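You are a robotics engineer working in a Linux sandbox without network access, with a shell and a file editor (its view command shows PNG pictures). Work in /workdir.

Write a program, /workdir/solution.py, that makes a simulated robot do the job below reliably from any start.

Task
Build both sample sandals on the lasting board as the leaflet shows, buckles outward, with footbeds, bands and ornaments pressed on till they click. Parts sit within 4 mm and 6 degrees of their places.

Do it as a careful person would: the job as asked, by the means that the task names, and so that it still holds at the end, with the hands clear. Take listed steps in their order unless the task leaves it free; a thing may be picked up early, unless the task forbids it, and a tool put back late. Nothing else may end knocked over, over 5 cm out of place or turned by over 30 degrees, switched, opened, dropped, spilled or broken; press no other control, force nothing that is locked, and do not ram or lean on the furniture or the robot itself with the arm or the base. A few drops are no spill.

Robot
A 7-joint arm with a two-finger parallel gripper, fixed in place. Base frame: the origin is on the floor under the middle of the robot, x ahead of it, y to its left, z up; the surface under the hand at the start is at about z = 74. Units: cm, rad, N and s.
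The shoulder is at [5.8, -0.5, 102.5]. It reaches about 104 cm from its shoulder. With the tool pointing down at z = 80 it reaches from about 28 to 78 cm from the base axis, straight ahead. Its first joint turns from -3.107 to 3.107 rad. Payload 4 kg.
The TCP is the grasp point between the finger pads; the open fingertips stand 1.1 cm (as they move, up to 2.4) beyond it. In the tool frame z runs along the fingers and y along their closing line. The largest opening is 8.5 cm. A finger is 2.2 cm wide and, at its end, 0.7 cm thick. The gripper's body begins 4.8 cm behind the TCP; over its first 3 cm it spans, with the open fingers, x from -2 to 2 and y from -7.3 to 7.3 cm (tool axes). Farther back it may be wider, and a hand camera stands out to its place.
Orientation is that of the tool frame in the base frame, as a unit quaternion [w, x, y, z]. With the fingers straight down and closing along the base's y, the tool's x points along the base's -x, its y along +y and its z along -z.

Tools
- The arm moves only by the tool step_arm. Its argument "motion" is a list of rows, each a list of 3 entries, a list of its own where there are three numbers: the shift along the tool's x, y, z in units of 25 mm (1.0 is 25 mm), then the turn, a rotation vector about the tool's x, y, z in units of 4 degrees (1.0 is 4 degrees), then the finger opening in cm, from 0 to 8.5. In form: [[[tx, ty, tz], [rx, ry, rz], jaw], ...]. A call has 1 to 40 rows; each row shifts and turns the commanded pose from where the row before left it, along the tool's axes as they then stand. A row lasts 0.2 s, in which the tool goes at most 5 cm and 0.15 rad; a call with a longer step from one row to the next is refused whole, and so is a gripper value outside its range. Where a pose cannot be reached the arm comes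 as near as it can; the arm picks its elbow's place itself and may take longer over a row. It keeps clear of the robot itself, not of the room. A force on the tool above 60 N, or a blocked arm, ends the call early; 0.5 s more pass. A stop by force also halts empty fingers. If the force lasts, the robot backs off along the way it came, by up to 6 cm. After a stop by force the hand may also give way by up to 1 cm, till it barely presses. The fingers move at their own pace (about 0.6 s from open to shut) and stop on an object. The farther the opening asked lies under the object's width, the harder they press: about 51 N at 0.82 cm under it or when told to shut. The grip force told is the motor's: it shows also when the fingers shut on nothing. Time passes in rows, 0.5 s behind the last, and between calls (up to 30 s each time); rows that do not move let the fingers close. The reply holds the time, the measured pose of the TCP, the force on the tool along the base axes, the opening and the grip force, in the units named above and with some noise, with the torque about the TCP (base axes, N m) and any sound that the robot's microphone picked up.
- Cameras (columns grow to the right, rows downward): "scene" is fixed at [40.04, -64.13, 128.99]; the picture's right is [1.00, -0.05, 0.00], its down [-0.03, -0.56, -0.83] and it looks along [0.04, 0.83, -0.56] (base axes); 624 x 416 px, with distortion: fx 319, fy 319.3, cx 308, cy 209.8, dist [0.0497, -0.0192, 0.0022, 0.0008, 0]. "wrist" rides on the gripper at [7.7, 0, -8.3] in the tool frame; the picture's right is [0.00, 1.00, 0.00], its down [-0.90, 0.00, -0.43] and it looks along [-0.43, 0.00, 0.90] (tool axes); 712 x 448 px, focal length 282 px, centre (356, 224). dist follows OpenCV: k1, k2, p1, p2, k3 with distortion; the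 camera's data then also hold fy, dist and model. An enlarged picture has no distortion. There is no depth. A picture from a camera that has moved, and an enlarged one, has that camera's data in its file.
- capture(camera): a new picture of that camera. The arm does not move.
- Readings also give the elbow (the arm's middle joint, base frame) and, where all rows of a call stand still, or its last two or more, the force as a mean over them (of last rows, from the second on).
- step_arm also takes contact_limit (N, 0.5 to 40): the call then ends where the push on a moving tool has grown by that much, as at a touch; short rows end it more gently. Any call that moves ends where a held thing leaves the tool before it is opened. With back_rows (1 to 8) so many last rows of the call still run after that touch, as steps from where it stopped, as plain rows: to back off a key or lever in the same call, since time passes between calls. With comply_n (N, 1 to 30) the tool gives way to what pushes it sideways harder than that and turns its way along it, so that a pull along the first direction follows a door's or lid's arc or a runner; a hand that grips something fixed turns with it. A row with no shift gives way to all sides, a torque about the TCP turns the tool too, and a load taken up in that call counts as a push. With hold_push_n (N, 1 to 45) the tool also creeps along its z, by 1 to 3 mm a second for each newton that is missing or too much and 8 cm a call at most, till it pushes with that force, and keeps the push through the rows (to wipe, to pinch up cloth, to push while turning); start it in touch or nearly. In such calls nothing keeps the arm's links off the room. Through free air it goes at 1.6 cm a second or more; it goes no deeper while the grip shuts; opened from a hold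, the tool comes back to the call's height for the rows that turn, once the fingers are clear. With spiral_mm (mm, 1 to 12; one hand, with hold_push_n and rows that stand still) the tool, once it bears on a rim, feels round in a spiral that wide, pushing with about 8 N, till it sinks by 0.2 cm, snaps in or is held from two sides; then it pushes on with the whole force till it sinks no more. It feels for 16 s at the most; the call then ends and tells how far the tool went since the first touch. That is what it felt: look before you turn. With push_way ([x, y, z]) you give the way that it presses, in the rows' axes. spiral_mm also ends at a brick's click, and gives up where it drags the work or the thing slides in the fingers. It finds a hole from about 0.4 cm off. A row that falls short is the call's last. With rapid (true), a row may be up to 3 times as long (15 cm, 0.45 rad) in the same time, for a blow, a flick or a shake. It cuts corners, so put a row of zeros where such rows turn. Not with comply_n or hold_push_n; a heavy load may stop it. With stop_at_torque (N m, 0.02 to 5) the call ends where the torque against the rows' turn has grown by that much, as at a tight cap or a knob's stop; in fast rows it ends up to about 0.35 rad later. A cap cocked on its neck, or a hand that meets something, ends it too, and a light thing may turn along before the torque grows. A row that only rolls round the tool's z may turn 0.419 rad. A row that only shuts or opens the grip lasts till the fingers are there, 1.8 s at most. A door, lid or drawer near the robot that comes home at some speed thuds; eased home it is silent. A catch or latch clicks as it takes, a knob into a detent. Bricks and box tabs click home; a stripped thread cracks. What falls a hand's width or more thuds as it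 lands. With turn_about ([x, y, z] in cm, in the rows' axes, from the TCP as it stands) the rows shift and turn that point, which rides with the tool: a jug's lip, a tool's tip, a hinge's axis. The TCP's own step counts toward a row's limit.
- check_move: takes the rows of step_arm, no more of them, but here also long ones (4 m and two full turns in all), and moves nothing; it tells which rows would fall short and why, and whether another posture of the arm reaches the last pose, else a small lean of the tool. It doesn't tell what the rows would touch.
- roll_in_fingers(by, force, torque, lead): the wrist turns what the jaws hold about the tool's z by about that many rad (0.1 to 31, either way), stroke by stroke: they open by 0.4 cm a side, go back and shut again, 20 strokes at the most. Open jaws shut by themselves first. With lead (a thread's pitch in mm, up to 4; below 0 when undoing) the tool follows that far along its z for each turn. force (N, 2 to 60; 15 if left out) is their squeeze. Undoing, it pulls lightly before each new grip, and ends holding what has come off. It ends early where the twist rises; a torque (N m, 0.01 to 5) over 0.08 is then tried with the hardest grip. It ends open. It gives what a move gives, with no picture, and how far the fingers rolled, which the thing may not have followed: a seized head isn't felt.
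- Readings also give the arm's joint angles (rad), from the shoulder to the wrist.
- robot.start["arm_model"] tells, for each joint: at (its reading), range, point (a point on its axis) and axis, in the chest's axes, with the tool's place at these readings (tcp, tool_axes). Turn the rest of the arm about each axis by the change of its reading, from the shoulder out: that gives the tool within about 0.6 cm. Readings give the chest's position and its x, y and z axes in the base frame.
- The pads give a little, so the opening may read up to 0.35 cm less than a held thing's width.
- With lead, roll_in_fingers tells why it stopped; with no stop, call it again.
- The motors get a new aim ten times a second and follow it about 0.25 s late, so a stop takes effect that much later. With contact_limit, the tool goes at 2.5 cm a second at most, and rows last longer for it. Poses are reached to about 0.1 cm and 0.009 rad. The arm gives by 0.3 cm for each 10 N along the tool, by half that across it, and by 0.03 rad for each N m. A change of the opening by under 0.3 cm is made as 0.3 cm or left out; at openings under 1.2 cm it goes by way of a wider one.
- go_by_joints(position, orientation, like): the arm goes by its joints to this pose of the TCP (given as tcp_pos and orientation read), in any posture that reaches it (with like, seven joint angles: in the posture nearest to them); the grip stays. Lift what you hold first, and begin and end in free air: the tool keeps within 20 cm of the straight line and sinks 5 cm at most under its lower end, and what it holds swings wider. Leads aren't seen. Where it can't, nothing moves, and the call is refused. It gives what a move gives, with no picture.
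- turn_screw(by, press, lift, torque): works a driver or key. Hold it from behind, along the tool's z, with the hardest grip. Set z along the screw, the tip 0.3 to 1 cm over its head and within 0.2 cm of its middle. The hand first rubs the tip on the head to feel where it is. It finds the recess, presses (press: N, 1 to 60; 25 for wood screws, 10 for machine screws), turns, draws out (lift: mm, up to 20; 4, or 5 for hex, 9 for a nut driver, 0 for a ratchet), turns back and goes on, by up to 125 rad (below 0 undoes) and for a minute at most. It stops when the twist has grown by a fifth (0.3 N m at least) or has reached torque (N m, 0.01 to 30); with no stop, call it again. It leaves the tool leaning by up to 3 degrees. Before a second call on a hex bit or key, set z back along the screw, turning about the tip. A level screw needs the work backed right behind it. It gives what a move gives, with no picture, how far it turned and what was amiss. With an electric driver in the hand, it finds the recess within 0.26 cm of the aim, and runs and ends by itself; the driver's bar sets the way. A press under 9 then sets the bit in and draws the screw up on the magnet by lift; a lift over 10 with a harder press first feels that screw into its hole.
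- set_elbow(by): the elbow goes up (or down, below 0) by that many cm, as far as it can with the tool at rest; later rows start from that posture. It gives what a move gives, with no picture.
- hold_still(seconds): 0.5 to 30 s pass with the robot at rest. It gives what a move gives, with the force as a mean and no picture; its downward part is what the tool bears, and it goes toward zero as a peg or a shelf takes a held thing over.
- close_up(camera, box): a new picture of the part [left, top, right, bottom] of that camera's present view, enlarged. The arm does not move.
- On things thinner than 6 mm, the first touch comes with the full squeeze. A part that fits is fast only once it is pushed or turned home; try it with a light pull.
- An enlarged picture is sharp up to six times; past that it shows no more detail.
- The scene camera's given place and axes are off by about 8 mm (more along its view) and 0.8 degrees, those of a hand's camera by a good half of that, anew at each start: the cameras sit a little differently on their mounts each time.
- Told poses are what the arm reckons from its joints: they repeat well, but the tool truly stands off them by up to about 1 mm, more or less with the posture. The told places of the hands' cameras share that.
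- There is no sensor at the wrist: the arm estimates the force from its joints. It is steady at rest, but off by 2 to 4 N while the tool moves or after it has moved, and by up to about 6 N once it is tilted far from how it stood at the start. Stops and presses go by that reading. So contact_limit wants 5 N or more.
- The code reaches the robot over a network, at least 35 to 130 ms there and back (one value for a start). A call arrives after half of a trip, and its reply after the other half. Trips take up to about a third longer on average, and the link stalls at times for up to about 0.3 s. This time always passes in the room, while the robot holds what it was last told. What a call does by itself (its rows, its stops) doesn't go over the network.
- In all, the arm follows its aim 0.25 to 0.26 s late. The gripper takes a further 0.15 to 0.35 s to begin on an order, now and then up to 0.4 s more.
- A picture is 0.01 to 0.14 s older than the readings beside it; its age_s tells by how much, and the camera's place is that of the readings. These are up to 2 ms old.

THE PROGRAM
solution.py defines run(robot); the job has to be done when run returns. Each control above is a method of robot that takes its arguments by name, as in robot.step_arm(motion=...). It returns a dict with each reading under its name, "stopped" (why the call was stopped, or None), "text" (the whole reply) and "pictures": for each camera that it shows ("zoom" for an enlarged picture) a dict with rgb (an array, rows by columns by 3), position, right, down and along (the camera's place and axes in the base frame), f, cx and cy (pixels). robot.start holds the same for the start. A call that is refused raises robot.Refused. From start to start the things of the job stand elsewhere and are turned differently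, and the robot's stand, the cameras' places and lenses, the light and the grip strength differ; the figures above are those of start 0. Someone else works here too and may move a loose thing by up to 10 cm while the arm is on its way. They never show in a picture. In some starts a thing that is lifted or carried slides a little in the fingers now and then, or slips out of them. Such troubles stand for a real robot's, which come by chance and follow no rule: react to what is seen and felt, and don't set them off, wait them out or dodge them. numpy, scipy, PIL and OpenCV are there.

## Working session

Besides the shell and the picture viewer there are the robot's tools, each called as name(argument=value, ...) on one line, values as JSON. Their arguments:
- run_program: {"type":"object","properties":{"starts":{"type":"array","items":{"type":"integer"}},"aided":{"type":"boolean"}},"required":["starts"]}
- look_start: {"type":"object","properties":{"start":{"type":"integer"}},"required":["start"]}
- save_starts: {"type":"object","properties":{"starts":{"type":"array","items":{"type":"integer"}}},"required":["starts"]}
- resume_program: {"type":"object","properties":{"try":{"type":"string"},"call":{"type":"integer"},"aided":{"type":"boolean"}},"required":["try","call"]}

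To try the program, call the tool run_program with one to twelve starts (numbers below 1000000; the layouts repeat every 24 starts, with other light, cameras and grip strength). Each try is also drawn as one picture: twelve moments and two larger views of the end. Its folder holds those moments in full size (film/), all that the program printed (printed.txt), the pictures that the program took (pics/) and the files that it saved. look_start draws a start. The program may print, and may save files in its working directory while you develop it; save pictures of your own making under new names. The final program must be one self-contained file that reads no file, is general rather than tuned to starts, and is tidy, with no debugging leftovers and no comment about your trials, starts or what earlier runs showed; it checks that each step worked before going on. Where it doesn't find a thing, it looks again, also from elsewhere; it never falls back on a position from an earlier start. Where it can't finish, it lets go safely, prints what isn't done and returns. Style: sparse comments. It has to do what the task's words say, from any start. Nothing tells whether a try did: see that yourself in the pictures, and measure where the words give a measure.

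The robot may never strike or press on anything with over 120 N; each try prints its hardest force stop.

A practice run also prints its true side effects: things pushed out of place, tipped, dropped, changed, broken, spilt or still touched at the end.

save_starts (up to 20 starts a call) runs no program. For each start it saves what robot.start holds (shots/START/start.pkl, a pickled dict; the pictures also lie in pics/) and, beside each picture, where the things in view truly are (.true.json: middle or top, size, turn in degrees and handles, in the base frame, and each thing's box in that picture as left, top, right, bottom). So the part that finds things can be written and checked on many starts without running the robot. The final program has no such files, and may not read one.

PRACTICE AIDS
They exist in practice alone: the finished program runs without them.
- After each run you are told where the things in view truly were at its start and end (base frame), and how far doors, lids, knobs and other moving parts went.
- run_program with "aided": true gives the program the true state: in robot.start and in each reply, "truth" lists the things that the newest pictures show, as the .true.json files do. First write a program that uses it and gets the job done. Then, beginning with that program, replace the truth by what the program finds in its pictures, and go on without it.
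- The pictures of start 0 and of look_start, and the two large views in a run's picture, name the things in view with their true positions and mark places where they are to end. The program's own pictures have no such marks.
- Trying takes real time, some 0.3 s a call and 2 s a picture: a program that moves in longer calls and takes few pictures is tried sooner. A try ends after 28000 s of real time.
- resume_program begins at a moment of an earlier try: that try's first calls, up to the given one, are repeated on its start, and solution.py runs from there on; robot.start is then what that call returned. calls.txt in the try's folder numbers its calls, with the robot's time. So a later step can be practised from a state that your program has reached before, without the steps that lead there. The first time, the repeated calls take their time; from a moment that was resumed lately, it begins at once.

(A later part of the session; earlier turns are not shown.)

```bash
cd /workdir; cat src/k_work.py
```

```text
# ---------------------------------------------------------------- building

TRIES = 18
SQUEEZE = 1.0
GUIDE_FORCE, FULL_FORCE = 16.0, 48.0


def padded(points, margin=1.0):
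    return (points[:, None] + grid((-margin, margin), (-margin, margin), (0,))).reshape(-1, 3)


class Builder(Bench):
    """Puts the parts on, one by one."""

    def seat(self, part):
        return (part.base.pose if part.base else self.board) @ part.seat

    def miss(self, part, place):
        """How far a part at the place is from its seat at most: sideways, and in height."""
        return mismatch(part, place, self.seat(part))

    def add(self, part):
        if part.done: return  #DEV
        for _ in range(TRIES):
            try:
                if self.in_hand is not None:
                    self.put_aside()
                if part.pose is None:
                    self.find(part)
                self.advance(part)
            except Trouble as trouble:
                print(f'{part.name}: {trouble}')
                log('TROUBLE', trouble)  #DEV
                part.pose, part.upset = None, True
                self.regain_balance()
            checkpoint(self, part.name)  #DEV
            if part.done:
                return
            if part.vain_searches > 3:
                break
        raise Trouble(f'the {part.name} would not go on')

    def regain_balance(self):
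        """After a trouble: notes whether the part is still in the hand, and draws the hand up."""
        if self.in_hand is not None and self.width > THIN and not self.arm.squeezing:
            self.in_hand = None
        if self.arm.tool[2, 3] < TABLE + 16:
            self.arm.glide(shift(z=3) @ self.arm.aim)

    def find(self, part):
        self.arm.grip(OPEN)
        near = self.arm.tool[:3, 3] * [1, 1, 0] + TABLE * Z
        views = [self.look_at(patch(shift(*near), (-18, 18), (-18, 18)), 42)]
        self.sweep(views + [self.check_board()] if part.upset else views, part)
        part.vain_searches = part.vain_searches + 1 if part.pose is None else 0
        if part.pose is None:
            self.forget_near(near, np.inf)
            raise Trouble('it was not found')

    def advance(self, part):
        """Brings the part one move nearer to its seat."""
        sideways, height = self.miss(part, part.pose)
        if sideways < 0.5 and height < 0.9 and part.presses < 3:
            return self.press_home(part)
        if sideways < 0.3 and height < 0.25:
            part.done = True
            return print(f'{part.name}: it sits home, but no click was heard')
        room = self.room(part)
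        final = free_costs(room, part, self.seat(part), 2.0)[part.twins].min(0)
        here = free_costs(room, part, part.pose)
        direct = (here + final).min()
        log('advance', part.name, show(part.pose), 'direct', round(direct, 2), 'here', round(here.min(), 2), 'final', round(final.min(), 2))  #DEV
        flat = part.kind not in BANDS and part.pose[2, 2] > 0.99 and part.pose[2, 3] < TABLE + 0.3
        if flat and (np.isinf(here).all() or part.kind in THICKNESS and direct > final.min() + 1.5):
            worst = min(direct - 0.7, final.min() + 2.5) if np.isfinite(here).any() else np.inf
            for costs in (final, np.zeros(len(final))):
                drag = plan_drag(room, part, costs, self.edge, worst)
                if drag is not None:
                    return self.drag(part, *drag)
                if np.isfinite(here).any():
                    break
        grasp, place = plan_transfer(room, part, here, final, self.edge)
        if grasp is None:
            return self.shove(part, *plan_shove(room, part))
        self.pick(part, grasp)
        if place is None:
            self.mount(part)
        else:
            self.put_down(place)

    def sighted(self, part, view, least):
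        """Measures a resting part anew, if the view shows it near where it was last seen."""
        for play, angle in ((0.6, 0.1), (1.8, 0.35)):
            with contextlib.suppress(Trouble):
                place, share = fit_level([view], part.shape, part.pose, play, angle, self.around(part))
                log('sight', show(part.pose), show(place), round(share, 2))  #DEV
                if share > least:
                    part.pose = buckle_righted(view, part, place)
                    return True
        return False

    def approach(self, part, grasp):
        """Brings the hand over a resting part, making sure that this still lies where it was seen."""
        expected = apply(part.pose, part.points)
        self.go(shift(z=RISE) @ part.pose @ grasp)
        hidden = self.eyes.misses(apply(inv(self.arm.tool), expected)).mean() > 0.5
        seen = not hidden and self.sighted(part, self.eyes.look(padded(expected, 1.5)), 0.62)
        if not seen and not self.sighted(part, self.look_at(padded(expected, 2.5), 30), 0.5):
            raise Trouble('it is not where it was')
        moved = np.linalg.norm(apply(part.pose, part.points) - expected, axis=1).max()
        goal = part.pose @ grasp
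        if moved > 3 or moved > 0.5 and not self.room(part).allows(goal[None], self.arm.jaw, over=-0.1)[0]:
            raise Trouble('it lies otherwise than was thought')
        if not seen:
            self.go(shift(z=RISE) @ goal)
        self.arm.move(shift(z=RISE - 1) @ goal)
        return goal

    def forget_near(self, place, reach=16):
        for part in self.parts:
            if not part.done and part.pose is not None and np.linalg.norm(part.pose[:2, 3] - place[:2]) < reach:
                part.pose = None

    def drag(self, part, tool, way):
        log('drag', show(tool), way.round(1))  #DEV
        arm = self.arm
        arm.grip(PRESS_GAP)
        tool = self.approach(part, inv(part.pose) @ tool)
        arm.touch(shift(z=1) @ tool, step=0.4)
        if arm.tool[2, 3] < tool[2, 3] + 1.4:
            arm.touch(shift(z=0.2 - part.top[2]) @ tool)
        part.pose = None
        if abs(arm.tool[2, 3] - tool[2, 3]) > 0.45:
            raise Trouble('the fingers did not come down on its top')
        arm.move(shift(z=-0.15) @ arm.aim)
        arm.move(shift(*way) @ arm.aim, step=0.6)
        arm.move(shift(z=3.5) @ arm.aim)
        self.find(part)

    def shove(self, part, tool, way):
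        log('shove', show(tool), way.round(1))  #DEV
        arm = self.arm
        arm.grip(PRESS_GAP)
        tool = self.approach(part, inv(part.pose) @ tool)
        part.shoves += 1
        part.pose, part.upset = None, True
        arm.touch(tool, step=0.4)
        arm.touch(shift(*way) @ arm.aim, step=0.4)
        arm.move(shift(*-0.3 * unit(way)) @ arm.aim)
        arm.move(shift(z=RISE) @ arm.aim)

    def pick(self, part, choice):
        arm, grasp, width = self.arm, part.grasps[choice], part.widths[choice]
        log('pick', grasp[:3, 3].round(2), 'width', round(width, 2), 'lean', np.degrees(np.arctan2((part.pose @ grasp)[2, 0], -(part.pose @ grasp)[2, 2])).round())  #DEV
        arm.grip(opening(width))
        goal = self.approach(part, grasp)
        # If it has to be picked up again, other grasps get their turn.
        alike = np.abs(part.grasps - grasp).max((1, 2)) < 0.7
        part.costs = part.costs + 0.2 * alike * (part.picks > 0)
        part.picks += 1
        arm.touch(goal, step=0.4)
        if arm.tool[2, 3] > goal[2, 3] + 0.35:
            part.costs = part.costs + alike
            self.forget_near(goal[:3, 3])
            raise Trouble('the fingers came down on something')
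        arm.grip(width - SQUEEZE)
        if abs(arm.gap - width) > 1 or width > THIN and not arm.squeezing:
            arm.grip(opening(width))
            raise Trouble('the fingers missed it')
        held = inv(arm.tool) @ part.pose
        self.in_hand, self.grasp, self.width, self.picked_at = part, grasp, width, goal
        self.held, self.grip_seen = shift(y=-(held @ grasp)[1, 3]) @ held, False
        arm.move(shift(z=RISE) @ arm.aim, step=1.5)

    def look_at_load(self):
        return self.eyes.look(padded(apply(self.arm.tool, self.load())))

    def weigh_up(self, view):
        """Measures how the part sits in the fingers; it may have slid and swung about their closing line."""
        part, expected = self.in_hand, view.tool @ self.held
        squeezed = (self.arm.gap - 0.16) / self.width if part.kind == 'outsole' else 1
        shape, pinch = part.shape.squeezed(self.held, squeezed), inv(self.held) @ shift(z=fingertip(self.width) - 0.5)
        frame = pinch @ pose(turn(Y, np.arctan2(pinch[2, 0], pinch[2, 2])))
        guesses = [(expected, [0.3, 0.2, 0.25, 0.02, 0.03, 0.025]), (expected, [0.6, 0.15, 0.3, 0.03, 0.1, 0.2])]
        guesses += [(expected @ frame @ pose(turn(Y, swing)) @ inv(frame), [1.1, 0.15, 1.2, 0.03, 0.1, 0.04])
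                    for swing in np.radians(sorted(range(-40, 41, 8), key=abs))]
        place, share = None, 0
        for k, (guess, spread) in enumerate(guesses):
            with contextlib.suppress(Trouble):
                found = fit([view], shape, guess, spread, frame, self.around(part))
                place, share = found if found[1] > share + 0.04 * (k > 0) else (place, share)
            if share > 0.87:
                break
        log('in hand', k, place is not None and tw(inv(view.tool) @ place @ inv(self.held)), round(share, 2))  #DEV
        self.grip_seen = share > 0.65
        if not self.grip_seen:
            raise Trouble('it has slid in the fingers')
        self.held = inv(view.tool) @ place
        if buckle_righted(view, part, place) is not place:
            raise Trouble('its buckle is on the other side')

    def let_go(self):
        part, arm = self.in_hand, self.arm
        part.pose, self.in_hand = arm.tool @ self.held, None
        arm.grip(opening(self.width))
        arm.move(shift(z=RISE) @ arm.aim)

    def put_down(self, place):
        part, arm = self.in_hand, self.arm
        log('put down', show(place))  #DEV
        self.go(shift(z=RISE) @ place @ inv(self.held))
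        if self.width > THIN:
            self.weigh_up(self.look_at_load())
        goal = place @ inv(self.held)
        arm.move(shift(z=3) @ goal)
        arm.touch(shift(z=0.6) @ goal, step=0.4)
        if arm.tool[2, 3] > goal[2, 3] + 0.9:
            self.forget_near(place[:3, 3])
            raise Trouble('something lies where it was to be put down')
        arm.touch(shift(z=-0.15) @ goal)
        self.let_go()
        part.pose = place
        if not part.lies_flat(place):
            part.pose, part.upset = None, True

    def put_aside(self):
        """Puts the part back where it was picked up, however it sits in the fingers."""
        part, sag = self.in_hand, TABLE - apply(self.picked_at, self.load())[:, 2].min()
        self.go(shift(z=4 + max(sag, 0)) @ self.picked_at)
        self.arm.touch(self.picked_at, step=0.3)
        self.let_go()
        part.pose = None

    def hidden_share(self, tool, points):
        """How many of the points the hand and its load would hide from the camera."""
        eye, local = self.eyes.mount[:3, 3], apply(inv(tool), points)
        rays = local[:, None] + np.linspace(0, 1, 100)[:, None] * (eye - local)[:, None]
        return np.mean(self.eyes.misses(local) | self.in_hand.shape.contains(apply(inv(self.held), rays)).any(1))

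    def hover(self, part):
        """Holds the part above its seat so that the camera sees both; returns which way round it will go on."""
        room, seat = self.room(), self.seat(part)
        goals = seat @ part.symmetries @ inv(self.held)
        feet = apply(seat, part.points[part.points[:, 2] < 0.01]) + part.depth * Z
        joints, slack = joints_for(goals)
        costs = (np.arccos(np.clip(-goals[:, 2, 2], -1, 1)) ** 2 + 4 * np.maximum(0.25 - slack, 0)
                 + 0.03 * np.abs(joints - self.arm.joints).max(1))
        for k in np.argsort(costs):
            if not room.allows(goals[k][None], opening(self.width), over=-0.25)[0]:
                continue
            heights, ahead = part.depth + np.array([3, 4.5, 2]), unit(goals[k][:3, 0] * [1, 1, 0])
            if part.kind in THICKNESS:
                heights = heights if self.grip_seen else (8, 9.5, 11)
                offsets = [seat[:3, 1] * way * 7.5 + up * Z for way in (-part.side, part.side) for up in heights]
            else:
                offsets = [across * np.cross(Z, ahead) - back * ahead + up * Z
                           for across, back, up in grid((0, 2.5, -2.5), (3, 2, 4.5, 1, 0, -2), heights)]
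                offsets.sort(key=lambda offset: self.hidden_share(shift(*offset) @ goals[k], feet) // 0.26)
            for offset in offsets:
                tools = pose(p=offset * grid((0, 0.5, 1), (0,), (1,))[:, [0, 0, 2]]) @ goals[k]
                if room.allows(tools, self.arm.gap, self.load(), over=0.3).all():
                    log('hover', (offset @ goals[k][:3, :3]).round(1))  #DEV
                    self.go(tools[-1])
                    return part.symmetries[k], offset[2]
        raise Trouble('it cannot be put on as it is held')

    def sight_base(self, part, view):
        """Measures the base in the same picture as the held part, so that the camera's errors cancel."""
        base = part.base if part.base and part.base.base else None
        shape, expected = (base.shape, base.pose) if base else (self.board_shape, self.board)
        others = [(part.shape, view.tool @ self.held), *self.around(base)]
        level = shift(*shape.points.mean(0))
        across_view = level @ pose((inv(expected) @ view.camera)[:3, :3])
        place, share = None, 0
        for frame, spread in ((level, [0.5, 0.5, 0.15, 0.005, 0.005, 0.02]), (level, [1.0, 1.0, 0.2, 0.005, 0.005, 0.03]),
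                              (across_view, [0.7, 0.7, 0.4, 0.008, 0.008, 0.008])):
            found = fit([view], shape, expected, spread, frame, others)
            place, share = found if found[1] > share + 0.05 else (place, share)
            log('base', show(expected), tw(inv(expected) @ found[0]), round(found[1], 2))  #DEV
            if share > 0.7:
                break
        if share < 0.45:
            raise Trouble('its base is not where it was')
        self.carry_along(place @ inv(expected), part.side if base else None)

    def push_on(self, part, goal):
        """Lowers the held part onto its seat and presses; tells whether it has gone in far enough to be let go."""
        arm, clicks, home = self.arm, self.arm.clicks, goal[2, 3]
        entered = home + (0.17 if part.kind in ORNAMENTS else 0.35 if part.base else 0.55)

        def on_rim():
            return arm.clicks == clicks and entered - 0.05 < arm.tool[2, 3] < home + part.depth + 0.3

        arm.touch(shift(z=part.depth + 0.5) @ goal, step=0.4)
        if arm.tool[2, 3] < home + part.depth + 0.9:
            arm.glide(rest=1)
            arm.touch(shift(z=-0.2) @ goal)
        log('touched', (arm.tool - goal)[:3, 3].round(2))  #DEV
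        if part.base and on_rim():
            arm.press(GUIDE_FORCE, home + 0.12)
            log('guided', (arm.tool - goal)[:3, 3].round(2))  #DEV
        if part.base and on_rim():
            arm.feel_round(GUIDE_FORCE)
            log('felt', (arm.tool - goal)[:3, 3].round(2))  #DEV
        went_in = arm.tool[2, 3] < entered
        if went_in and part.clicks and arm.clicks == clicks:
            force = arm.press(FULL_FORCE, home - 0.3)
            log('pressed', (arm.tool - goal)[:3, 3].round(2), force.round())  #DEV
        part.clicked, part.presses = arm.clicks > clicks, 0
        if went_in and part.kind not in THICKNESS and not part.clicked:
            # It may only have given way in the fingers.
            self.weigh_up(self.look_at_load())
            sideways, height = self.miss(part, arm.tool @ self.held)
            log('unclicked', round(sideways, 2), round(height, 2))  #DEV
            went_in = sideways < 0.5 and height < part.depth - 0.15
        return went_in or part.clicked

    def mount(self, part):
        arm = self.arm
        if part.kind in THICKNESS:
            self.hover(part)
            self.weigh_up(self.look_at_load())
        for _ in range(4):
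            turned, height = self.hover(part)
            view = self.eyes.look(padded(np.vstack([apply(T, part.points) for T in (arm.tool @ self.held, self.seat(part))]), 1.5))
            self.weigh_up(view)
            if part.kind in ORNAMENTS and (self.grasp @ self.held)[2, 2] < 0.97:
                raise Trouble('it has tipped in the fingers')
            self.sight_base(part, view)
            goal = self.seat(part) @ turned @ inv(self.held)
            if not self.room().allows(goal[None], opening(self.width), over=-0.25)[0]:
                continue
            arm.move(shift(z=height) @ goal)
            if self.push_on(part, goal):
                self.let_go()
                part.pose = self.seat(part) @ turned
                return self.inspect(part)
            arm.move(shift(z=height + goal[2, 3] - arm.aim[2, 3]) @ arm.aim, step=0.6)
        raise Trouble('it does not go in')

    def inspect(self, part):
        """Measures a part that has just been put on."""
        view = self.eyes.look(padded(apply(part.pose, part.points)))
        expected, others, best = part.pose, self.around(part), (None, 0)
        frame, rise = shift(*part.shape.points.mean(0)), 0.05 if part.clicked else 0.2
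        for play, angle, search in ((0.1, 0.01, False), (0.5, 0.05, True)):
            found = fit([view], part.shape, expected, [play, play, rise, 0.01, 0.01, angle], frame, others, search)
            best = max(best, found, key=lambda other: other[1])
            log('inspect', tw(inv(self.seat(part)) @ best[0]), round(best[1], 2))  #DEV
            if best[1] > 0.75:
                break
        part.pose = best[0] if best[1] > 0.55 else expected if part.clicked else None
        if part.pose is None:
            raise Trouble('it is not on its seat')
        sideways, height = self.miss(part, part.pose)
        log('miss', round(sideways, 2), round(height, 2), part.clicked)  #DEV
        part.done = part.clicked or (not part.clicks and sideways < (0.35 if part.base else 0.21) and height < 0.3)

    def press_home(self, part):
        """Presses on top of a part that sits on its seat; an outsole is also eased into its recess."""
        arm, clicks, seat = self.arm, self.arm.clicks, self.seat(part)
        spots = [part.top] if part.base else [part.top + x * X for x in (-9.5, 0, 3)]
        spot = max(spots, key=lambda spot: np.linalg.norm(apply(seat, spot) - apply(part.pose, spot)))
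        point, along = apply(part.pose, spot), heading(seat[:, 0])
        tool = first_allowed(self.room(part), fingertip_poses(point, [along, along + np.pi]), PRESS_GAP, [0 * Z, RISE * Z])
        if tool is None:
            raise Trouble('its top cannot be reached')
        arm.grip(PRESS_GAP)
        self.go(shift(z=3) @ tool)
        arm.move(shift(z=1.5) @ tool, rest=1)
        arm.touch(shift(z=-0.5) @ tool)
        if not part.base:
            way = (apply(seat, spot) - point) * [1, 1, 0]
            arm.move(shift(z=-0.15) @ arm.aim)
            arm.move(shift(*(way + 0.15 * unit(way))) @ arm.aim, step=0.15, rest=1)
        elif arm.clicks == clicks:
            arm.press(FULL_FORCE + 3 * part.presses if part.clicks else GUIDE_FORCE, tool[2, 3] - 1.5)
        part.presses += 1
        part.clicked = arm.clicks > clicks
        if part.clicked:
            part.pose = shift(z=(seat - part.pose)[2, 3]) @ part.pose
        arm.move(shift(z=RISE) @ arm.aim)
        arm.grip(OPEN)
        self.inspect(part)

    def check(self):
        """Looks the finished sandals over against the board; returns the parts that do not sit right."""
        self.arm.grip(OPEN)
        area = patch(self.board @ shift(z=BOARD_TOP + 3), (-13, 13), (-11, 11))
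        views = [self.look_at(area, 25, yaw=heading(self.board[:, 0]) + yaw) for yaw in (0, np.pi / 2)]
        misses = {part: np.inf for part in self.parts if part.clicks}
        for view in views:
            board = fit([view], self.board_shape, self.board, [0.5, 0.5, 0.15, 0.005, 0.005, 0.02], others=self.around(None))[0]
            for part in misses:
                seat = functools.reduce(np.matmul, [other.seat for other in [part, *part.bases()][::-1]], board)
                with contextlib.suppress(Trouble):
                    place, share = fit([view], part.shape, board @ inv(self.board) @ part.pose,
                                       [0.3, 0.3, 0.1, 0.01, 0.01, 0.05], others=self.around(part))
                    log('check', part.name, tw(inv(seat) @ place), round(share, 2))  #DEV
                    if share > 0.5:
                        off = (place - seat)[:3, 3]
                        misses[part] = min(misses[part], max(np.hypot(*off[:2]), abs(off[2])))
        return [part for part in misses if misses[part] > 0.4]

    def stand_clear(self):
        """Leaves the hand empty, open and well above the bench."""
        arm = self.arm
        if self.in_hand is not None:
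            try:
                self.put_aside()
            except Trouble:
                arm.glide(shift(z=TABLE - arm.tool[2, 3]) @ arm.tool, step=0.5, contact_limit=6)
                self.let_go()
        if arm.tool[2, 3] < TABLE + 20:
            for up in (14, 9, 4):
                if self.room().allows(shift(z=up) @ arm.aim[None], arm.jaw)[0]:
                    arm.glide(shift(z=up) @ arm.aim)
                    break
        arm.grip(OPEN)
```

```bash
cd /workdir; ls runs | tail -15; cat lg.sh sl.sh; ls runs/036_start15; grep -n -i "outsole\|miss\|inspect\|touched" runs/036_start15/printed.txt | head -80
```

```text
034_start19
034_start21
034_start25
034_start7
034_start9
035_start19
035_start21
035_start25
035_start28
035_start46
035_start7
036_start15
036_start20
036_start23
036_start9
#!/bin/bash
cat /workdir/runs/$1*/log.txt | sed 's/joints allow[^]]*\]//; s/mean force: \[[^]]*\]//; s/; the commanded pose now lies.*got//; s/the force on the tool changed by as much as was asked/TOUCH/; s/np.float64//g; s/contact_limit/cl/; s/    step_arm/ s/'
#!/bin/bash
# sl.sh RUN [from] [to]: short log
./lg.sh $1 | grep -v '^\[[0-9]*\]  s \|keys\|view \|swing' | awk -v a=${2:-0} -v b=${3:-99999} '{n=substr($1,2)+0; if(n>=a&&n<=b)print}' | cut -c1-170
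calls.txt
cks.pkl
film
film.png
log.txt
pics
printed.txt
solution.py
state.pkl
1:right outsole: dropped on purpose
2:right outsole: the fingers missed it
```

```bash
cd /workdir; ./sl.sh 036_start15 0 140 | head -150
```

```text
[19] identify left concho (56.23,0.57,74.00 y100.4 t0.0) 0.98
[21] identify left toe band (52.86,-10.80,75.00 y23.7 t90.0) 0.99
[23] identify left instep band (52.28,-21.07,75.10 y-118.4 t90.0) 1.0
[25] identify right buckle band (43.16,-11.20,75.00 y-164.3 t90.0) 0.95
[27] identify right flower (49.43,12.06,74.00 y121.1 t0.0) 1.0
[29] identify left flower (49.54,26.29,74.00 y123.6 t0.0) 1.0
[31] identify right toe band (51.78,37.73,75.00 y-137.7 t90.0) 0.99
[33] identify right concho (50.89,43.27,74.00 y90.4 t0.0) 0.86
[35] identify left buckle band (55.01,49.00,75.00 y-117.4 t90.0) 0.96
[37] identify right instep band (64.40,58.84,75.10 y-62.2 t90.0) 0.99
[37] identify None None 0
[37] CHECKPOINT survey
[37] advance left outsole (72.78,0.45,74.00 y89.6 t0.0) direct 0.96 here 0.48 final 0.48
[37] pick [ 2.6  -0.18  2.19] width 5.59 lean 0.0
[40] sight (72.78,0.45,74.00 y89.6 t0.0) (72.78,0.59,74.00 y89.5 t0.0) 0.82
[44] hover [ 0.2 -7.5 -8. ]
[47] in hand 12 [0.05 -0.03 -0.15 | -0.0 -0.1 -0.0] 0.86
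[47] hover [ 0.2 -7.5 -3.3]
[49] in hand 0 [-0.00 -0.00 -0.08 | -0.1 -0.4 -0.0] 0.9
[49] base (66.88,17.90,74.00 y89.9 t0.0) [0.13 -0.01 0.00 | -0.0 0.0 -0.0] 0.97
[54] touched [0.06 0.05 0.34]
[57] inspect [-0.02 0.01 -0.01 | 0.0 -0.1 -0.0] 0.84
[57] miss 0.03 0.03 False
[57] CHECKPOINT left outsole
[57] advance right outsole (68.11,34.15,74.00 y88.0 t0.0) direct 1.07 here 0.55 final 0.48
[57] pick [2.59 0.19 2.31] width 5.59 lean 7.0
[60] sight (68.11,34.15,74.00 y88.0 t0.0) (68.03,34.12,74.00 y88.1 t0.0) 0.85
[68] DROPPED right outsole (63.79,23.06,84.59 y89.8 t19.6)
[68] TROUBLE dropped on purpose
[69] CHECKPOINT right outsole
[74] board [-0.17 0.06 0.00 | 0.0 0.0 0.0] 0.85
[74] peaks ([70.3, 22.7], 0.09)
[82] fallen ((1.0), (0.95), (1.41)) ((0.99), (0.75), (1.05)) ((1.0), (0.74), (1.04)) ((0.99), (0.72), (1.04)) ((1.0), (0.4), (0.45))
[82] study right outsole [71.26, 22.77, 75.0] [76, 78, 80, 82] (64.49,24.39,76.19 y90.7 t0.3) 0.95
[82] CHECKPOINT study
[82] advance right outsole (64.49,24.39,76.19 y90.7 t0.3) direct 0.96 here 0.48 final 0.48
[82] pick [2.6  0.18 2.19] width 5.59 lean -0.0
[85] sight (64.49,24.39,76.19 y90.7 t0.3) (64.60,24.37,76.19 y90.6 t0.3) 0.75
[89] TROUBLE the fingers missed it
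[90] CHECKPOINT right outsole
[95] board [-0.08 -0.01 0.00 | -0.0 0.0 0.0] 0.84
[95] peaks ([70.7, 22.6], 0.1)
[103] fallen ((1.0), (0.97), (1.45)) ((0.99), (0.71), (1.0)) ((1.0), (0.29), (0.29))
[103] study right outsole [71.21, 22.62, 75.0] [97, 99, 101, 103] (64.52,24.04,76.05 y90.0 t0.7) 0.97
[103] CHECKPOINT study
[103] advance right outsole (64.52,24.04,76.05 y90.0 t0.7) direct 1.36 here 0.6 final 0.68
[103] pick [2.6  0.18 2.19] width 5.59 lean -0.0
[106] sight (64.52,24.04,76.05 y90.0 t0.7) (64.50,24.07,76.04 y90.1 t0.7) 0.9
[110] hover [ 0.2  7.5 -8. ]
[113] in hand 12 [0.03 -0.01 -0.11 | 0.1 0.3 0.1] 0.86
[113] hover [ 0.2  7.5 -3.3]
[115] in hand 12 [0.00 0.01 -0.05 | -0.0 -0.1 -0.1] 0.84
[115] base (67.01,17.90,74.00 y89.8 t0.0) [-0.10 -0.00 0.02 | 0.0 0.0 -0.0] 0.96
[119] touched [0.03 0.01 0.11]
[122] inspect [-0.03 0.03 -0.06 | -0.0 0.1 -0.1] 0.88
[122] miss 0.05 0.08 False
[122] CHECKPOINT right outsole
[122] advance left midsole (75.12,44.59,74.00 y86.8 t0.0) direct 2.08 here 0.78 final 0.13
[122] drag (75.24,44.67,77.70 y-57.2 t159.0) [-4.5 -7.8  0. ]
[125] sight (75.12,44.59,74.00 y86.8 t0.0) (75.10,44.68,74.00 y87.0 t0.0) 0.99
[135] CHECKPOINT left midsole
[135] advance left midsole (71.14,37.42,74.00 y86.7 t0.0) direct 0.89 here 0.4 final 0.13
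[135] pick [ 2.58 -0.2   2.39] width 5.59 lean 14.0
[138] sight (71.14,37.42,74.00 y86.7 t0.0) (71.19,37.37,74.00 y86.6 t0.0) 1.0
```

```bash
cd /workdir; cat tmp/dbg.py; cat tmp/drop.py
```

```text
import pickle, base64, time as _time
VIEWS, CALLS, LAST, LOG = [], [0], [0], open('log.txt', 'w')
def log(*a):
    print(f'[{CALLS[0]}]', *a, file=LOG, flush=True)
def show(T):
    return 'None' if T is None else f'({T[0,3]:.2f},{T[1,3]:.2f},{T[2,3]:.2f} y{np.degrees(heading(T[:,1])):.1f} t{np.degrees(np.arccos(np.clip(T[2,2],-1,1))):.1f})'
def tw(T):
    v = untwist(T); return '[%.2f %.2f %.2f | %.1f %.1f %.1f]' % (*v[:3], *np.degrees(v[3:]))
class Proxy:
    def __init__(s, robot):
        s.r, s.start, s.Refused = robot, robot.start, robot.Refused
    def __getattr__(s, name):
        def call(**k):
            if name == 'go_by_joints': log('    swing', np.round(LAST[0], 2).tolist(), '->', np.round(k['like'], 2).tolist(), np.round(k['position'], 1).tolist())
            try: out = getattr(s.r, name)(**k)
            except s.r.Refused as e:
                log(name, 'REFUSED', e); raise
            CALLS[0] += 1
            LAST[0] = out.get('joint angles', LAST[0])
            if name in ('step_arm', 'hold_still') or out['stopped']:
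                extra = [l for l in out['text'].split('\n') if l.split(':')[0] not in ('time','tcp_pos','orientation','contact_force','moment','finger_gap','finger_force','joint angles','elbow','chest position','chest axes')]
                log('   ', name, len(k.get('motion', [])), {a: (np.round(b, 2).tolist()) for a, b in k.items() if a not in ('motion','like','position','orientation')} or '', out['tcp_pos'], 'F', out['contact_force'], 'gap', out['finger_gap'], out['finger_force'], out['stopped'] or '', *extra)
            return out
        return call
_look = Eyes.look
def look(self, points=None):
    v = _look(self, points); v.call = CALLS[0]; log('view', len(VIEWS)); VIEWS.append(dict(v.__dict__, rgb=v.rgb.round().astype(np.uint8))); return v
Eyes.look = look
def brief(b):
    return dict(board=b.board, leaflet=b.leaflet, table=b.table, edge=b.edge, lasts=b.lasts, camera=b.camera, correction=b.eyes.correction, mount=b.eyes.mount,
                poses=[p.pose for p in b.parts], done=[p.done for p in b.parts], joints=b.arm.joints, aim=b.arm.aim, jaw=b.arm.jaw, call=CALLS[0])
def dump(b, name='state.pkl'):
    pickle.dump(dict(brief(b), views=VIEWS), open(name, 'wb'))
CKS = {}
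def checkpoint(b, why=''):
    CKS[CALLS[0]] = pickle.dumps(brief(b)); pickle.dump(CKS, open('cks.pkl', 'wb')); log('CHECKPOINT', why)
def begin(robot, cls):
    r = Proxy(robot)
    if 'RESUME' not in globals(): return cls(r)
    d = min((pickle.loads(base64.b64decode(x)) for x in RESUME), key=lambda d: np.abs(d['joints'] - robot.start['joint angles']).max()); CALLS[0] = d['call']
    r.start = dict(r.hold_still(seconds=0.5), pictures=r.capture(camera='wrist')['pictures']); r.start['pictures']['scene'] = dict(position=d['camera'])
    b = cls(r)
    for k in 'board leaflet table edge lasts'.split(): setattr(b, k, d[k])
    b.eyes.correction, b.eyes.mount, b.arm.aim, b.arm.jaw = d['correction'], d['mount'], d['aim'], d['jaw']
    for p, T, dn in zip(b.parts, d['poses'], d['done']): p.pose, p.done, p.upset = T, dn, T is None
    return b

# dev: drops parts on purpose to exercise the recovery
_pick = Builder.pick
DROPS = {}
def pick(self, part, choice):
    _pick(self, part, choice)
    rng = np.random.default_rng(int(abs(self.eyes.correction[0, 3]) * 1e6) + CALLS[0]); arm = self.arm
    if DROPS.get(part.name, 0) >= 1 or self.width < THIN or rng.random() > (0.2 if part.kind in THICKNESS else 0.55 if part.kind in BANDS else 1): return
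    DROPS[part.name] = 1
    room = self.room()
    for _ in range(30):
        f = rng.uniform(0, 1.0) if rng.random() < .6 else rng.uniform(0, .25)
        to = (self.seat(part)[:3, 3] + rng.normal(0, 4, 3) - (arm.tool @ self.held)[:3, 3]) * [1, 1, 0]
        T = shift(*(f * to + rng.uniform(0, 4) * Z)) @ arm.aim
        T = T @ pose(turn(Y, rng.normal(0, .3)) @ turn(X, rng.normal(0, .15)))
        way = 2 * unit(to)
        if room.allows(np.array([T, shift(*way) @ T]), 8.5, self.load(), over=1.5).all():
            self.go(T); break
    else: way = 0 * Z
    arm.glide(shift(*way) @ arm.aim, jaw=min(8.5, self.width + .6), step=.5, rest=1)
    arm.grip(opening(self.width))
    log('DROPPED', part.name, show(arm.tool @ self.held))
    raise Trouble('dropped on purpose')
Builder.pick = pick
```

```bash
cd /workdir; ./lg.sh 036_start15 | grep -v 'keys\|view \|swing' | awk '{n=substr($1,2)+0; if((n>=49&&n<=57)||(n>=113&&n<=122)||(n>=138&&n<=230))print}' | cut -c1-170 | head -150; ./sl.sh 036_start15 | grep check
```

```text
[49] in hand 0 [-0.00 -0.00 -0.08 | -0.1 -0.4 -0.0] 0.9
[49] base (66.88,17.90,74.00 y89.9 t0.0) [0.13 -0.01 0.00 | -0.0 0.0 -0.0] 0.97
[50]  s 4  [69.62, 12.5, 81.22] F [0.5, 0.2, -0.4] gap 4.87 19.2  
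[51]  s 7 {'cl': 6} [69.58, 12.55, 78.7] F [0.9, 0.2, 0.5] gap 4.87 19.3  
[52]  s 2  [69.57, 12.54, 78.69] F [1.0, 0.2, 0.5] gap 4.87 19.2   
[53]  s 7 {'cl': 6} [69.59, 12.54, 78.21] F [0.5, 0.0, 2.3] gap 4.87 19.7 stopped in row 7: TOUCH
[54]  s 4 {'cl': 6} [69.58, 12.53, 78.2] F [2.0, 0.4, 0.9] gap 4.87 19.2 stopped in row 4: TOUCH
[54] touched [0.06 0.05 0.34]
[55]  s 3  [69.58, 12.53, 78.2] F [1.9, 0.3, 1.3] gap 7.03 0.1   
[56]  s 4  [69.58, 12.53, 84.72] F [2.4, 0.0, 0.8] gap 7.03 0.0  
[57] inspect [-0.02 0.01 -0.01 | 0.0 -0.1 -0.0] 0.84
[57] miss 0.03 0.03 False
[57] CHECKPOINT left outsole
[57] advance right outsole (68.11,34.15,74.00 y88.0 t0.0) direct 1.07 here 0.55 final 0.48
[57] pick [2.59 0.19 2.31] width 5.59 lean 7.0
[113] in hand 12 [0.03 -0.01 -0.11 | 0.1 0.3 0.1] 0.86
[113] hover [ 0.2  7.5 -3.3]
[115] in hand 12 [0.00 0.01 -0.05 | -0.0 -0.1 -0.1] 0.84
[115] base (67.01,17.90,74.00 y89.8 t0.0) [-0.10 -0.00 0.02 | 0.0 0.0 -0.0] 0.96
[116]  s 4  [69.48, 23.28, 81.24] F [0.9, 1.2, -1.1] gap 4.87 19.7  
[117]  s 7 {'cl': 6} [69.54, 23.24, 78.77] F [0.8, 1.3, 0.3] gap 4.87 19.9  
[118]  s 2  [69.56, 23.25, 78.71] F [0.8, 1.3, 0.1] gap 4.87 19.6   
[119]  s 7 {'cl': 6} [69.55, 23.28, 78.04] F [1.0, 2.3, 3.3] gap 4.87 19.6  
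[119] touched [0.03 0.01 0.11]
[120]  s 3  [69.53, 23.31, 77.73] F [1.2, 1.6, 0.4] gap 7.03 0.0   
[121]  s 4  [69.52, 23.26, 84.2] F [0.8, 0.7, 0.1] gap 7.03 0.1  
[122] inspect [-0.03 0.03 -0.06 | -0.0 0.1 -0.1] 0.88
[122] miss 0.05 0.08 False
[122] CHECKPOINT right outsole
[122] advance left midsole (75.12,44.59,74.00 y86.8 t0.0) direct 2.08 here 0.78 final 0.13
[122] drag (75.24,44.67,77.70 y-57.2 t159.0) [-4.5 -7.8  0. ]
[138] sight (71.14,37.42,74.00 y86.7 t0.0) (71.19,37.37,74.00 y86.6 t0.0) 1.0
[139]  s 1  [73.77, 37.05, 81.9] F [1.6, 0.5, -0.9] gap 7.03 0.1  
[140]  s 14 {'cl': 6} [73.68, 37.04, 76.33] F [2.2, 0.3, 2.1] gap 7.03 0.0  
[141]  s 3  [73.68, 37.04, 76.37] F [2.2, 0.9, 2.3] gap 5.69 42.6   
[142]  s 5  [73.65, 37.04, 82.85] F [1.7, 1.6, 0.9] gap 5.69 42.7  
[142] hover [ 2.2 -7.5 -7.7]
[145] in hand 0 [0.01 0.02 0.01 | -0.1 0.2 0.1] 0.98
[145] hover [ 1.3 -7.5 -4.3]
[147] in hand 0 [-0.01 -0.00 0.01 | 0.0 0.1 -0.0] 1.0
[147] base (66.91,17.89,74.02 y89.8 t0.0) [-0.03 0.01 -0.02 | -0.0 0.0 0.0] 0.88
[148]  s 4  [69.35, 12.53, 83.33] F [2.3, -0.1, 1.3] gap 5.69 42.9  
[149]  s 7 {'cl': 6} [69.43, 12.54, 80.72] F [1.5, -0.6, 0.9] gap 5.69 43.0  
[150]  s 2  [69.42, 12.55, 80.83] F [1.7, -0.5, 0.9] gap 5.69 43.1   
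[151]  s 15 {'cl': 6} [69.54, 12.56, 78.97] F [0.3, -0.1, 4.7] gap 5.69 43.1  
[151] touched [0.18 0.03 0.19]
[152]  s 3  [69.51, 12.55, 78.99] F [2.5, 0.2, 0.0] gap 7.03 0.0   
[153]  s 4  [69.45, 12.52, 85.07] F [1.5, 0.6, 0.6] gap 7.03 0.0  
[154] inspect [0.05 0.03 0.08 | 0.0 -0.2 -0.1] 0.82
[154] miss 0.08 0.12 False
[154] CHECKPOINT left midsole
[154] advance right midsole (68.59,-10.12,74.00 y87.8 t0.0) direct 0.26 here 0.13 final 0.13
[154] pick [2.6  0.18 2.19] width 5.59 lean 0.0
[155]  s 3  [69.45, 12.52, 85.1] F [1.5, 0.6, 0.6] gap 7.03 0.0   
[157] sight (68.59,-10.12,74.00 y87.8 t0.0) (68.57,-10.05,74.01 y87.7 t0.0) 0.99
[158]  s 1  [71.17, -9.99, 81.69] F [0.7, 0.3, 1.2] gap 7.03 0.0  
[159]  s 14 {'cl': 6} [71.19, -9.99, 76.13] F [0.8, 0.3, 0.4] gap 7.03 0.1  
[160]  s 3  [71.16, -9.98, 76.16] F [-0.2, 0.4, 0.1] gap 5.69 43.4   
[161]  s 5  [71.18, -9.99, 82.7] F [1.0, 0.9, -0.3] gap 5.69 43.0  
[161] hover [ 0.3  7.5 -8. ]
[164] in hand 0 [-0.02 0.01 -0.04 | -0.0 0.0 0.3] 0.89
[164] hover [ 0.2  7.5 -4.5]
[166] in hand 0 [0.00 0.01 -0.05 | 0.0 -0.2 -0.1] 0.96
[166] base (66.88,17.90,74.00 y89.8 t0.0) [0.00 -0.03 -0.04 | -0.0 0.0 -0.0] 0.97
[167]  s 4  [69.47, 23.3, 82.83] F [1.8, 1.0, 0.9] gap 5.69 42.9  
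[168]  s 7 {'cl': 6} [69.5, 23.29, 80.34] F [0.0, 1.4, 1.8] gap 5.69 43.0  
[169]  s 2  [69.5, 23.29, 80.33] F [0.1, 1.4, 1.7] gap 5.69 43.4   
[170]  s 15 {'cl': 6} [69.56, 23.31, 78.52] F [-1.6, -0.1, 6.3] gap 5.69 43.3  
[170] touched [0.07 0.02 0.17]
[171]  s 3  [69.56, 23.32, 78.52] F [1.1, 0.7, -0.5] gap 7.03 0.0   
[172]  s 4  [69.54, 23.3, 84.5] F [1.3, 0.7, -1.6] gap 7.03 0.1  
[173] inspect [0.02 -0.03 0.09 | -0.0 -0.0 0.2] 0.86
[173] miss 0.07 0.09 False
[173] CHECKPOINT right midsole
[173] advance left footbed (71.68,-23.55,74.00 y-95.3 t0.0) direct 1.17 here 0.13 final 0.13
[173] pick [ 2.61 -0.17  2.31] width 5.59 lean -7.0
[174]  s 3  [69.54, 23.3, 84.5] F [1.2, 0.8, -1.3] gap 7.03 0.1   
[176] sight (71.68,-23.55,74.00 y-95.3 t0.0) (71.75,-23.40,74.00 y-95.2 t0.0) 0.98
[177]  s 1  [69.14, -22.99, 81.71] F [1.8, 0.0, 1.1] gap 7.03 0.1  
[178]  s 14 {'cl': 6} [69.12, -23.0, 76.22] F [1.5, 1.4, 0.0] gap 7.03 0.0  
[179]  s 3  [69.12, -22.98, 76.2] F [1.8, 1.2, 0.2] gap 5.69 45.1   
[180]  s 5  [69.12, -22.98, 82.8] F [2.2, 1.2, -0.1] gap 5.69 45.1  
[180] hover [-0.7 -7.5 -8. ]
[183] in hand 0 [-0.02 -0.00 -0.05 | 0.1 0.0 -0.2] 0.96
[183] hover [-0.1 -7.5 -3.5]
[185] in hand 0 [0.07 0.00 -0.04 | 0.1 0.1 -0.0] 0.98
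[185] base (66.90,12.72,76.43 y89.6 t0.2) [0.14 -0.07 0.08 | -0.0 -0.0 -0.1] 0.85
[186]  s 4  [69.62, 12.5, 83.1] F [0.9, 0.6, 1.3] gap 5.69 44.7  
[187]  s 7 {'cl': 6} [69.62, 12.43, 80.57] F [1.7, -0.2, 0.3] gap 5.69 44.3  
[188]  s 2  [69.63, 12.44, 80.6] F [1.7, -0.3, 0.7] gap 5.69 44.9   
[189]  s 9 {'cl': 6} [69.65, 12.51, 80.03] F [1.9, -0.2, 2.1] gap 5.69 45.0 stopped in row 9: TOUCH
[190]  s 4 {'cl': 6} [69.66, 12.51, 80.03] F [1.5, 0.0, 1.9] gap 5.69 45.0 stopped in row 4: TOUCH
[190] touched [0.04 0.05 0.4 ]
[191]  s 4  [69.67, 12.5, 80.01] F [0.0, 0.6, 9.3] gap 5.69 44.9  
[192]  s 3  [69.69, 12.51, 79.95] F [-1.0, -0.1, 15.0] gap 5.69 45.1  
[193]  s 2  [69.69, 12.52, 80.0] F [0.6, -0.1, 3.7] gap 5.69 44.9  
[193] guided [0.07 0.06 0.37]
[194]  s 2 {'hold_push_n': 16.0, 'spiral_mm': 3, 'push_way': [0.12, -0.0, 0.99]} [69.48, 12.44, 79.65] F [2.1, 1.0, 3.0] gap 5.69 45.6 stopped in row 2: it sank and bears
[194] felt [-0.14 -0.02  0.02]
[195]  s 3  [69.48, 12.44, 79.65] F [1.2, 0.8, 1.4] gap 7.01 0.0   
[196]  s 4  [69.58, 12.45, 86.21] F [0.8, 2.6, -0.3] gap 7.01 0.1  
[197] inspect [-0.01 -0.04 0.01 | 0.0 0.1 0.5] 0.71
[197] inspect [-0.20 -0.04 0.03 | 0.0 0.3 0.6] 0.9
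[197] miss 0.27 0.08 True
[197] CHECKPOINT left footbed
[197] advance right footbed (44.29,64.26,74.00 y-113.4 t0.0) direct inf here inf final 0.13
[197] drag (44.90,64.60,77.61 y119.2 t171.0) [-0.9 -4.9  0. ]
[198]  s 3  [69.54, 12.45, 86.12] F [0.7, 2.4, 0.1] gap 0.79 0.1   
[200] sight (44.29,64.26,74.00 y-113.4 t0.0) (44.41,64.30,74.00 y-113.6 t0.0) 0.91
[201]  s 1  [45.08, 64.67, 83.12] F [1.2, 1.4, 0.6] gap 0.79 0.0  
[202]  s 12 {'cl': 6} [45.01, 64.62, 78.66] F [1.7, -1.2, 0.9] gap 0.79 0.0  
[203]  s 12 {'cl': 6} [45.04, 64.68, 77.55] F [2.2, -0.7, 0.8] gap 0.79 0.4 stopped in row 12: TOUCH
[204]  s 5 {'cl': 6} [45.05, 64.7, 77.55] F [2.8, -0.7, 0.6] gap 0.79 0.4 stopped in row 5: TOUCH
[205]  s 1  [45.05, 64.7, 77.55] F [2.5, -1.0, 2.5] gap 0.84 0.1  
[206]  s 9  [44.15, 59.8, 77.58] F [2.3, 2.4, 3.9] gap 0.79 0.0  
[207]  s 2  [44.09, 59.66, 80.83] F [1.6, -0.3, -0.5] gap 0.79 0.0  
[208]  s 3  [44.09, 59.68, 80.82] F [1.6, -0.3, -0.5] gap 8.47 0.1   
[210] CHECKPOINT right footbed
[210] advance right footbed (43.29,59.69,74.00 y-99.9 t0.0) direct 0.26 here 0.13 final 0.13
[210] pick [2.6  0.18 2.19] width 5.59 lean -0.0
[211]  s 3  [43.9, 59.33, 105.48] F [3.0, 0.7, 0.3] gap 7.01 0.0   
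[213] sight (43.29,59.69,74.00 y-99.9 t0.0) (43.36,59.74,74.00 y-99.9 t0.0) 0.96
[214]  s 1  [40.73, 60.01, 81.75] F [1.3, -0.3, -1.0] gap 7.01 0.1  
[215]  s 14 {'cl': 6} [40.73, 60.04, 76.2] F [0.7, 1.0, 0.8] gap 7.01 0.1  
[216]  s 3  [40.73, 60.06, 76.26] F [1.0, 0.6, 1.6] gap 5.69 45.5   
[217]  s 5  [40.79, 59.97, 82.8] F [1.9, 0.9, 0.8] gap 5.69 45.3  
[217] hover [ 0.2  7.5 -8. ]
[220] in hand 0 [0.03 0.02 -0.09 | 0.2 -0.0 0.1] 0.97
[220] hover [ 0.2  7.5 -3.5]
[222] in hand 0 [0.00 0.00 -0.01 | 0.1 0.0 0.0] 0.97
[222] base (66.89,23.08,76.38 y90.0 t0.2) [0.08 0.02 0.03 | 0.0 -0.0 0.0] 0.92
[223]  s 4  [69.69, 23.32, 83.18] F [0.6, -0.8, -0.2] gap 5.69 45.5  
[224]  s 7 {'cl': 6} [69.64, 23.18, 80.53] F [-0.4, -1.0, 0.0] gap 5.69 45.5  
[225]  s 2  [69.65, 23.19, 80.58] F [-0.5, -1.1, -0.1] gap 5.69 45.9   
[226]  s 9 {'cl': 6} [69.62, 23.28, 79.8] F [0.0, -0.5, 3.7] gap 5.69 45.8  
[226] touched [ 0.02 -0.02  0.23]
[227]  s 3  [69.64, 23.3, 79.78] F [-2.2, -1.3, 10.2] gap 5.69 45.3  
[228]  s 4  [69.66, 23.31, 79.76] F [-4.9, -2.4, 16.8] gap 5.69 46.3  
[229]  s 4  [69.68, 23.32, 79.71] F [-6.4, -3.0, 22.5] gap 5.69 46.2  
[230]  s 4  [69.62, 23.31, 79.64] F [-7.8, -2.9, 30.0] gap 5.69 45.4   heard: snap
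[912] check left footbed [0.15 -0.05 0.22 | -0.0 -0.1 -0.1] 0.92
[912] check right footbed [0.07 0.14 0.16 | 0.0 0.2 0.2] 0.85
[912] check left instep band [-0.06 -0.06 0.16 | -0.0 0.0 0.1] 0.9
[912] check right instep band [0.09 0.08 0.09 | 0.0 -0.1 -179.7] 0.79
[912] check left buckle band [-0.10 0.04 0.19 | -0.2 0.1 -0.1] 0.85
[912] check right buckle band [0.13 0.35 0.16 | -0.1 0.1 -1.0] 0.79
[912] check left toe band [-0.12 0.07 0.19 | -0.2 0.1 0.3] 0.76
[912] check right toe band [0.13 0.09 0.13 | 0.1 0.1 179.9] 0.87
[912] check left concho [-0.03 -0.02 0.18 | 0.0 -0.1 -149.7] 0.88
[912] check right concho [0.09 0.12 0.09 | -0.1 0.1 75.1] 0.84
[912] check left flower [-0.07 0.01 0.19 | -0.1 0.1 -44.8] 0.96
[912] check right flower [0.10 0.10 0.11 | -0.1 0.1 0.4] 0.86
[912] check left footbed [0.13 -0.09 0.22 | 0.0 -0.0 0.4] 0.85
[912] check right footbed [0.08 0.12 0.16 | -0.0 0.2 0.2] 0.95
[912] check left instep band [-0.07 -0.05 0.17 | -0.0 -0.2 0.5] 0.97
[912] check right instep band [0.12 0.09 0.08 | -0.0 -0.1 -179.4] 0.87
[912] check left buckle band [-0.13 0.07 0.20 | -0.2 0.1 -0.0] 0.87
[912] check right buckle band [0.14 0.07 0.14 | -0.1 0.2 0.3] 0.86
[912] check left toe band [-0.15 0.09 0.20 | -0.2 0.1 0.2] 0.84
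[912] check right toe band [0.14 0.08 0.13 | 0.2 0.1 180.0] 0.84
[912] check left concho [-0.08 -0.03 0.18 | 0.0 -0.1 -149.7] 0.97
[912] check right concho [0.12 0.12 0.09 | -0.1 0.1 75.1] 0.93
[912] check left flower [-0.11 0.03 0.18 | -0.1 0.1 -44.9] 0.95
[912] check right flower [0.14 0.08 0.11 | -0.1 0.1 0.2] 0.98
```

```bash
cd /workdir; ls runs/036_start15/film runs/036_start15/pics | tail -30; python3 seq.py 036_start15
```

```text
908_zoom.json
908_zoom.png
910_zoom.json
910_zoom.png
912_zoom.json
912_zoom.png
915_zoom.json
915_zoom.png
921_zoom.json
921_zoom.png
932_zoom.json
932_zoom.png
935_zoom.json
935_zoom.png
946_zoom.json
946_zoom.png
948_zoom.json
948_zoom.png
950_zoom.json
950_zoom.png
953_zoom.json
953_zoom.png
959_zoom.json
959_zoom.png
969_zoom.json
969_zoom.png
972_zoom.json
972_zoom.png
974_zoom.json
974_zoom.png
036_start15 rout@57:pX(z76.2 t0 0.95)p!MISS@89 (z76.0 t1 0.97)pt. | lfoo@173:ptgF. | rins@289:pXpwdptgPUtP. | rbuc@425:pXpwdpdptP. | ltoe@498:pXpwdptP. | rtoe@552:pXpwdptP. | rcon@656:pX(z74.9 t178 0.81)pd(z75.1 t78 0.65)ptgFPU!TIP@744 (z75.0 t178 0.76)pd(z75.2 t88 0.75)ptP. | lflo@816:pXf(z74.7 t32 0.99)ptP.
```

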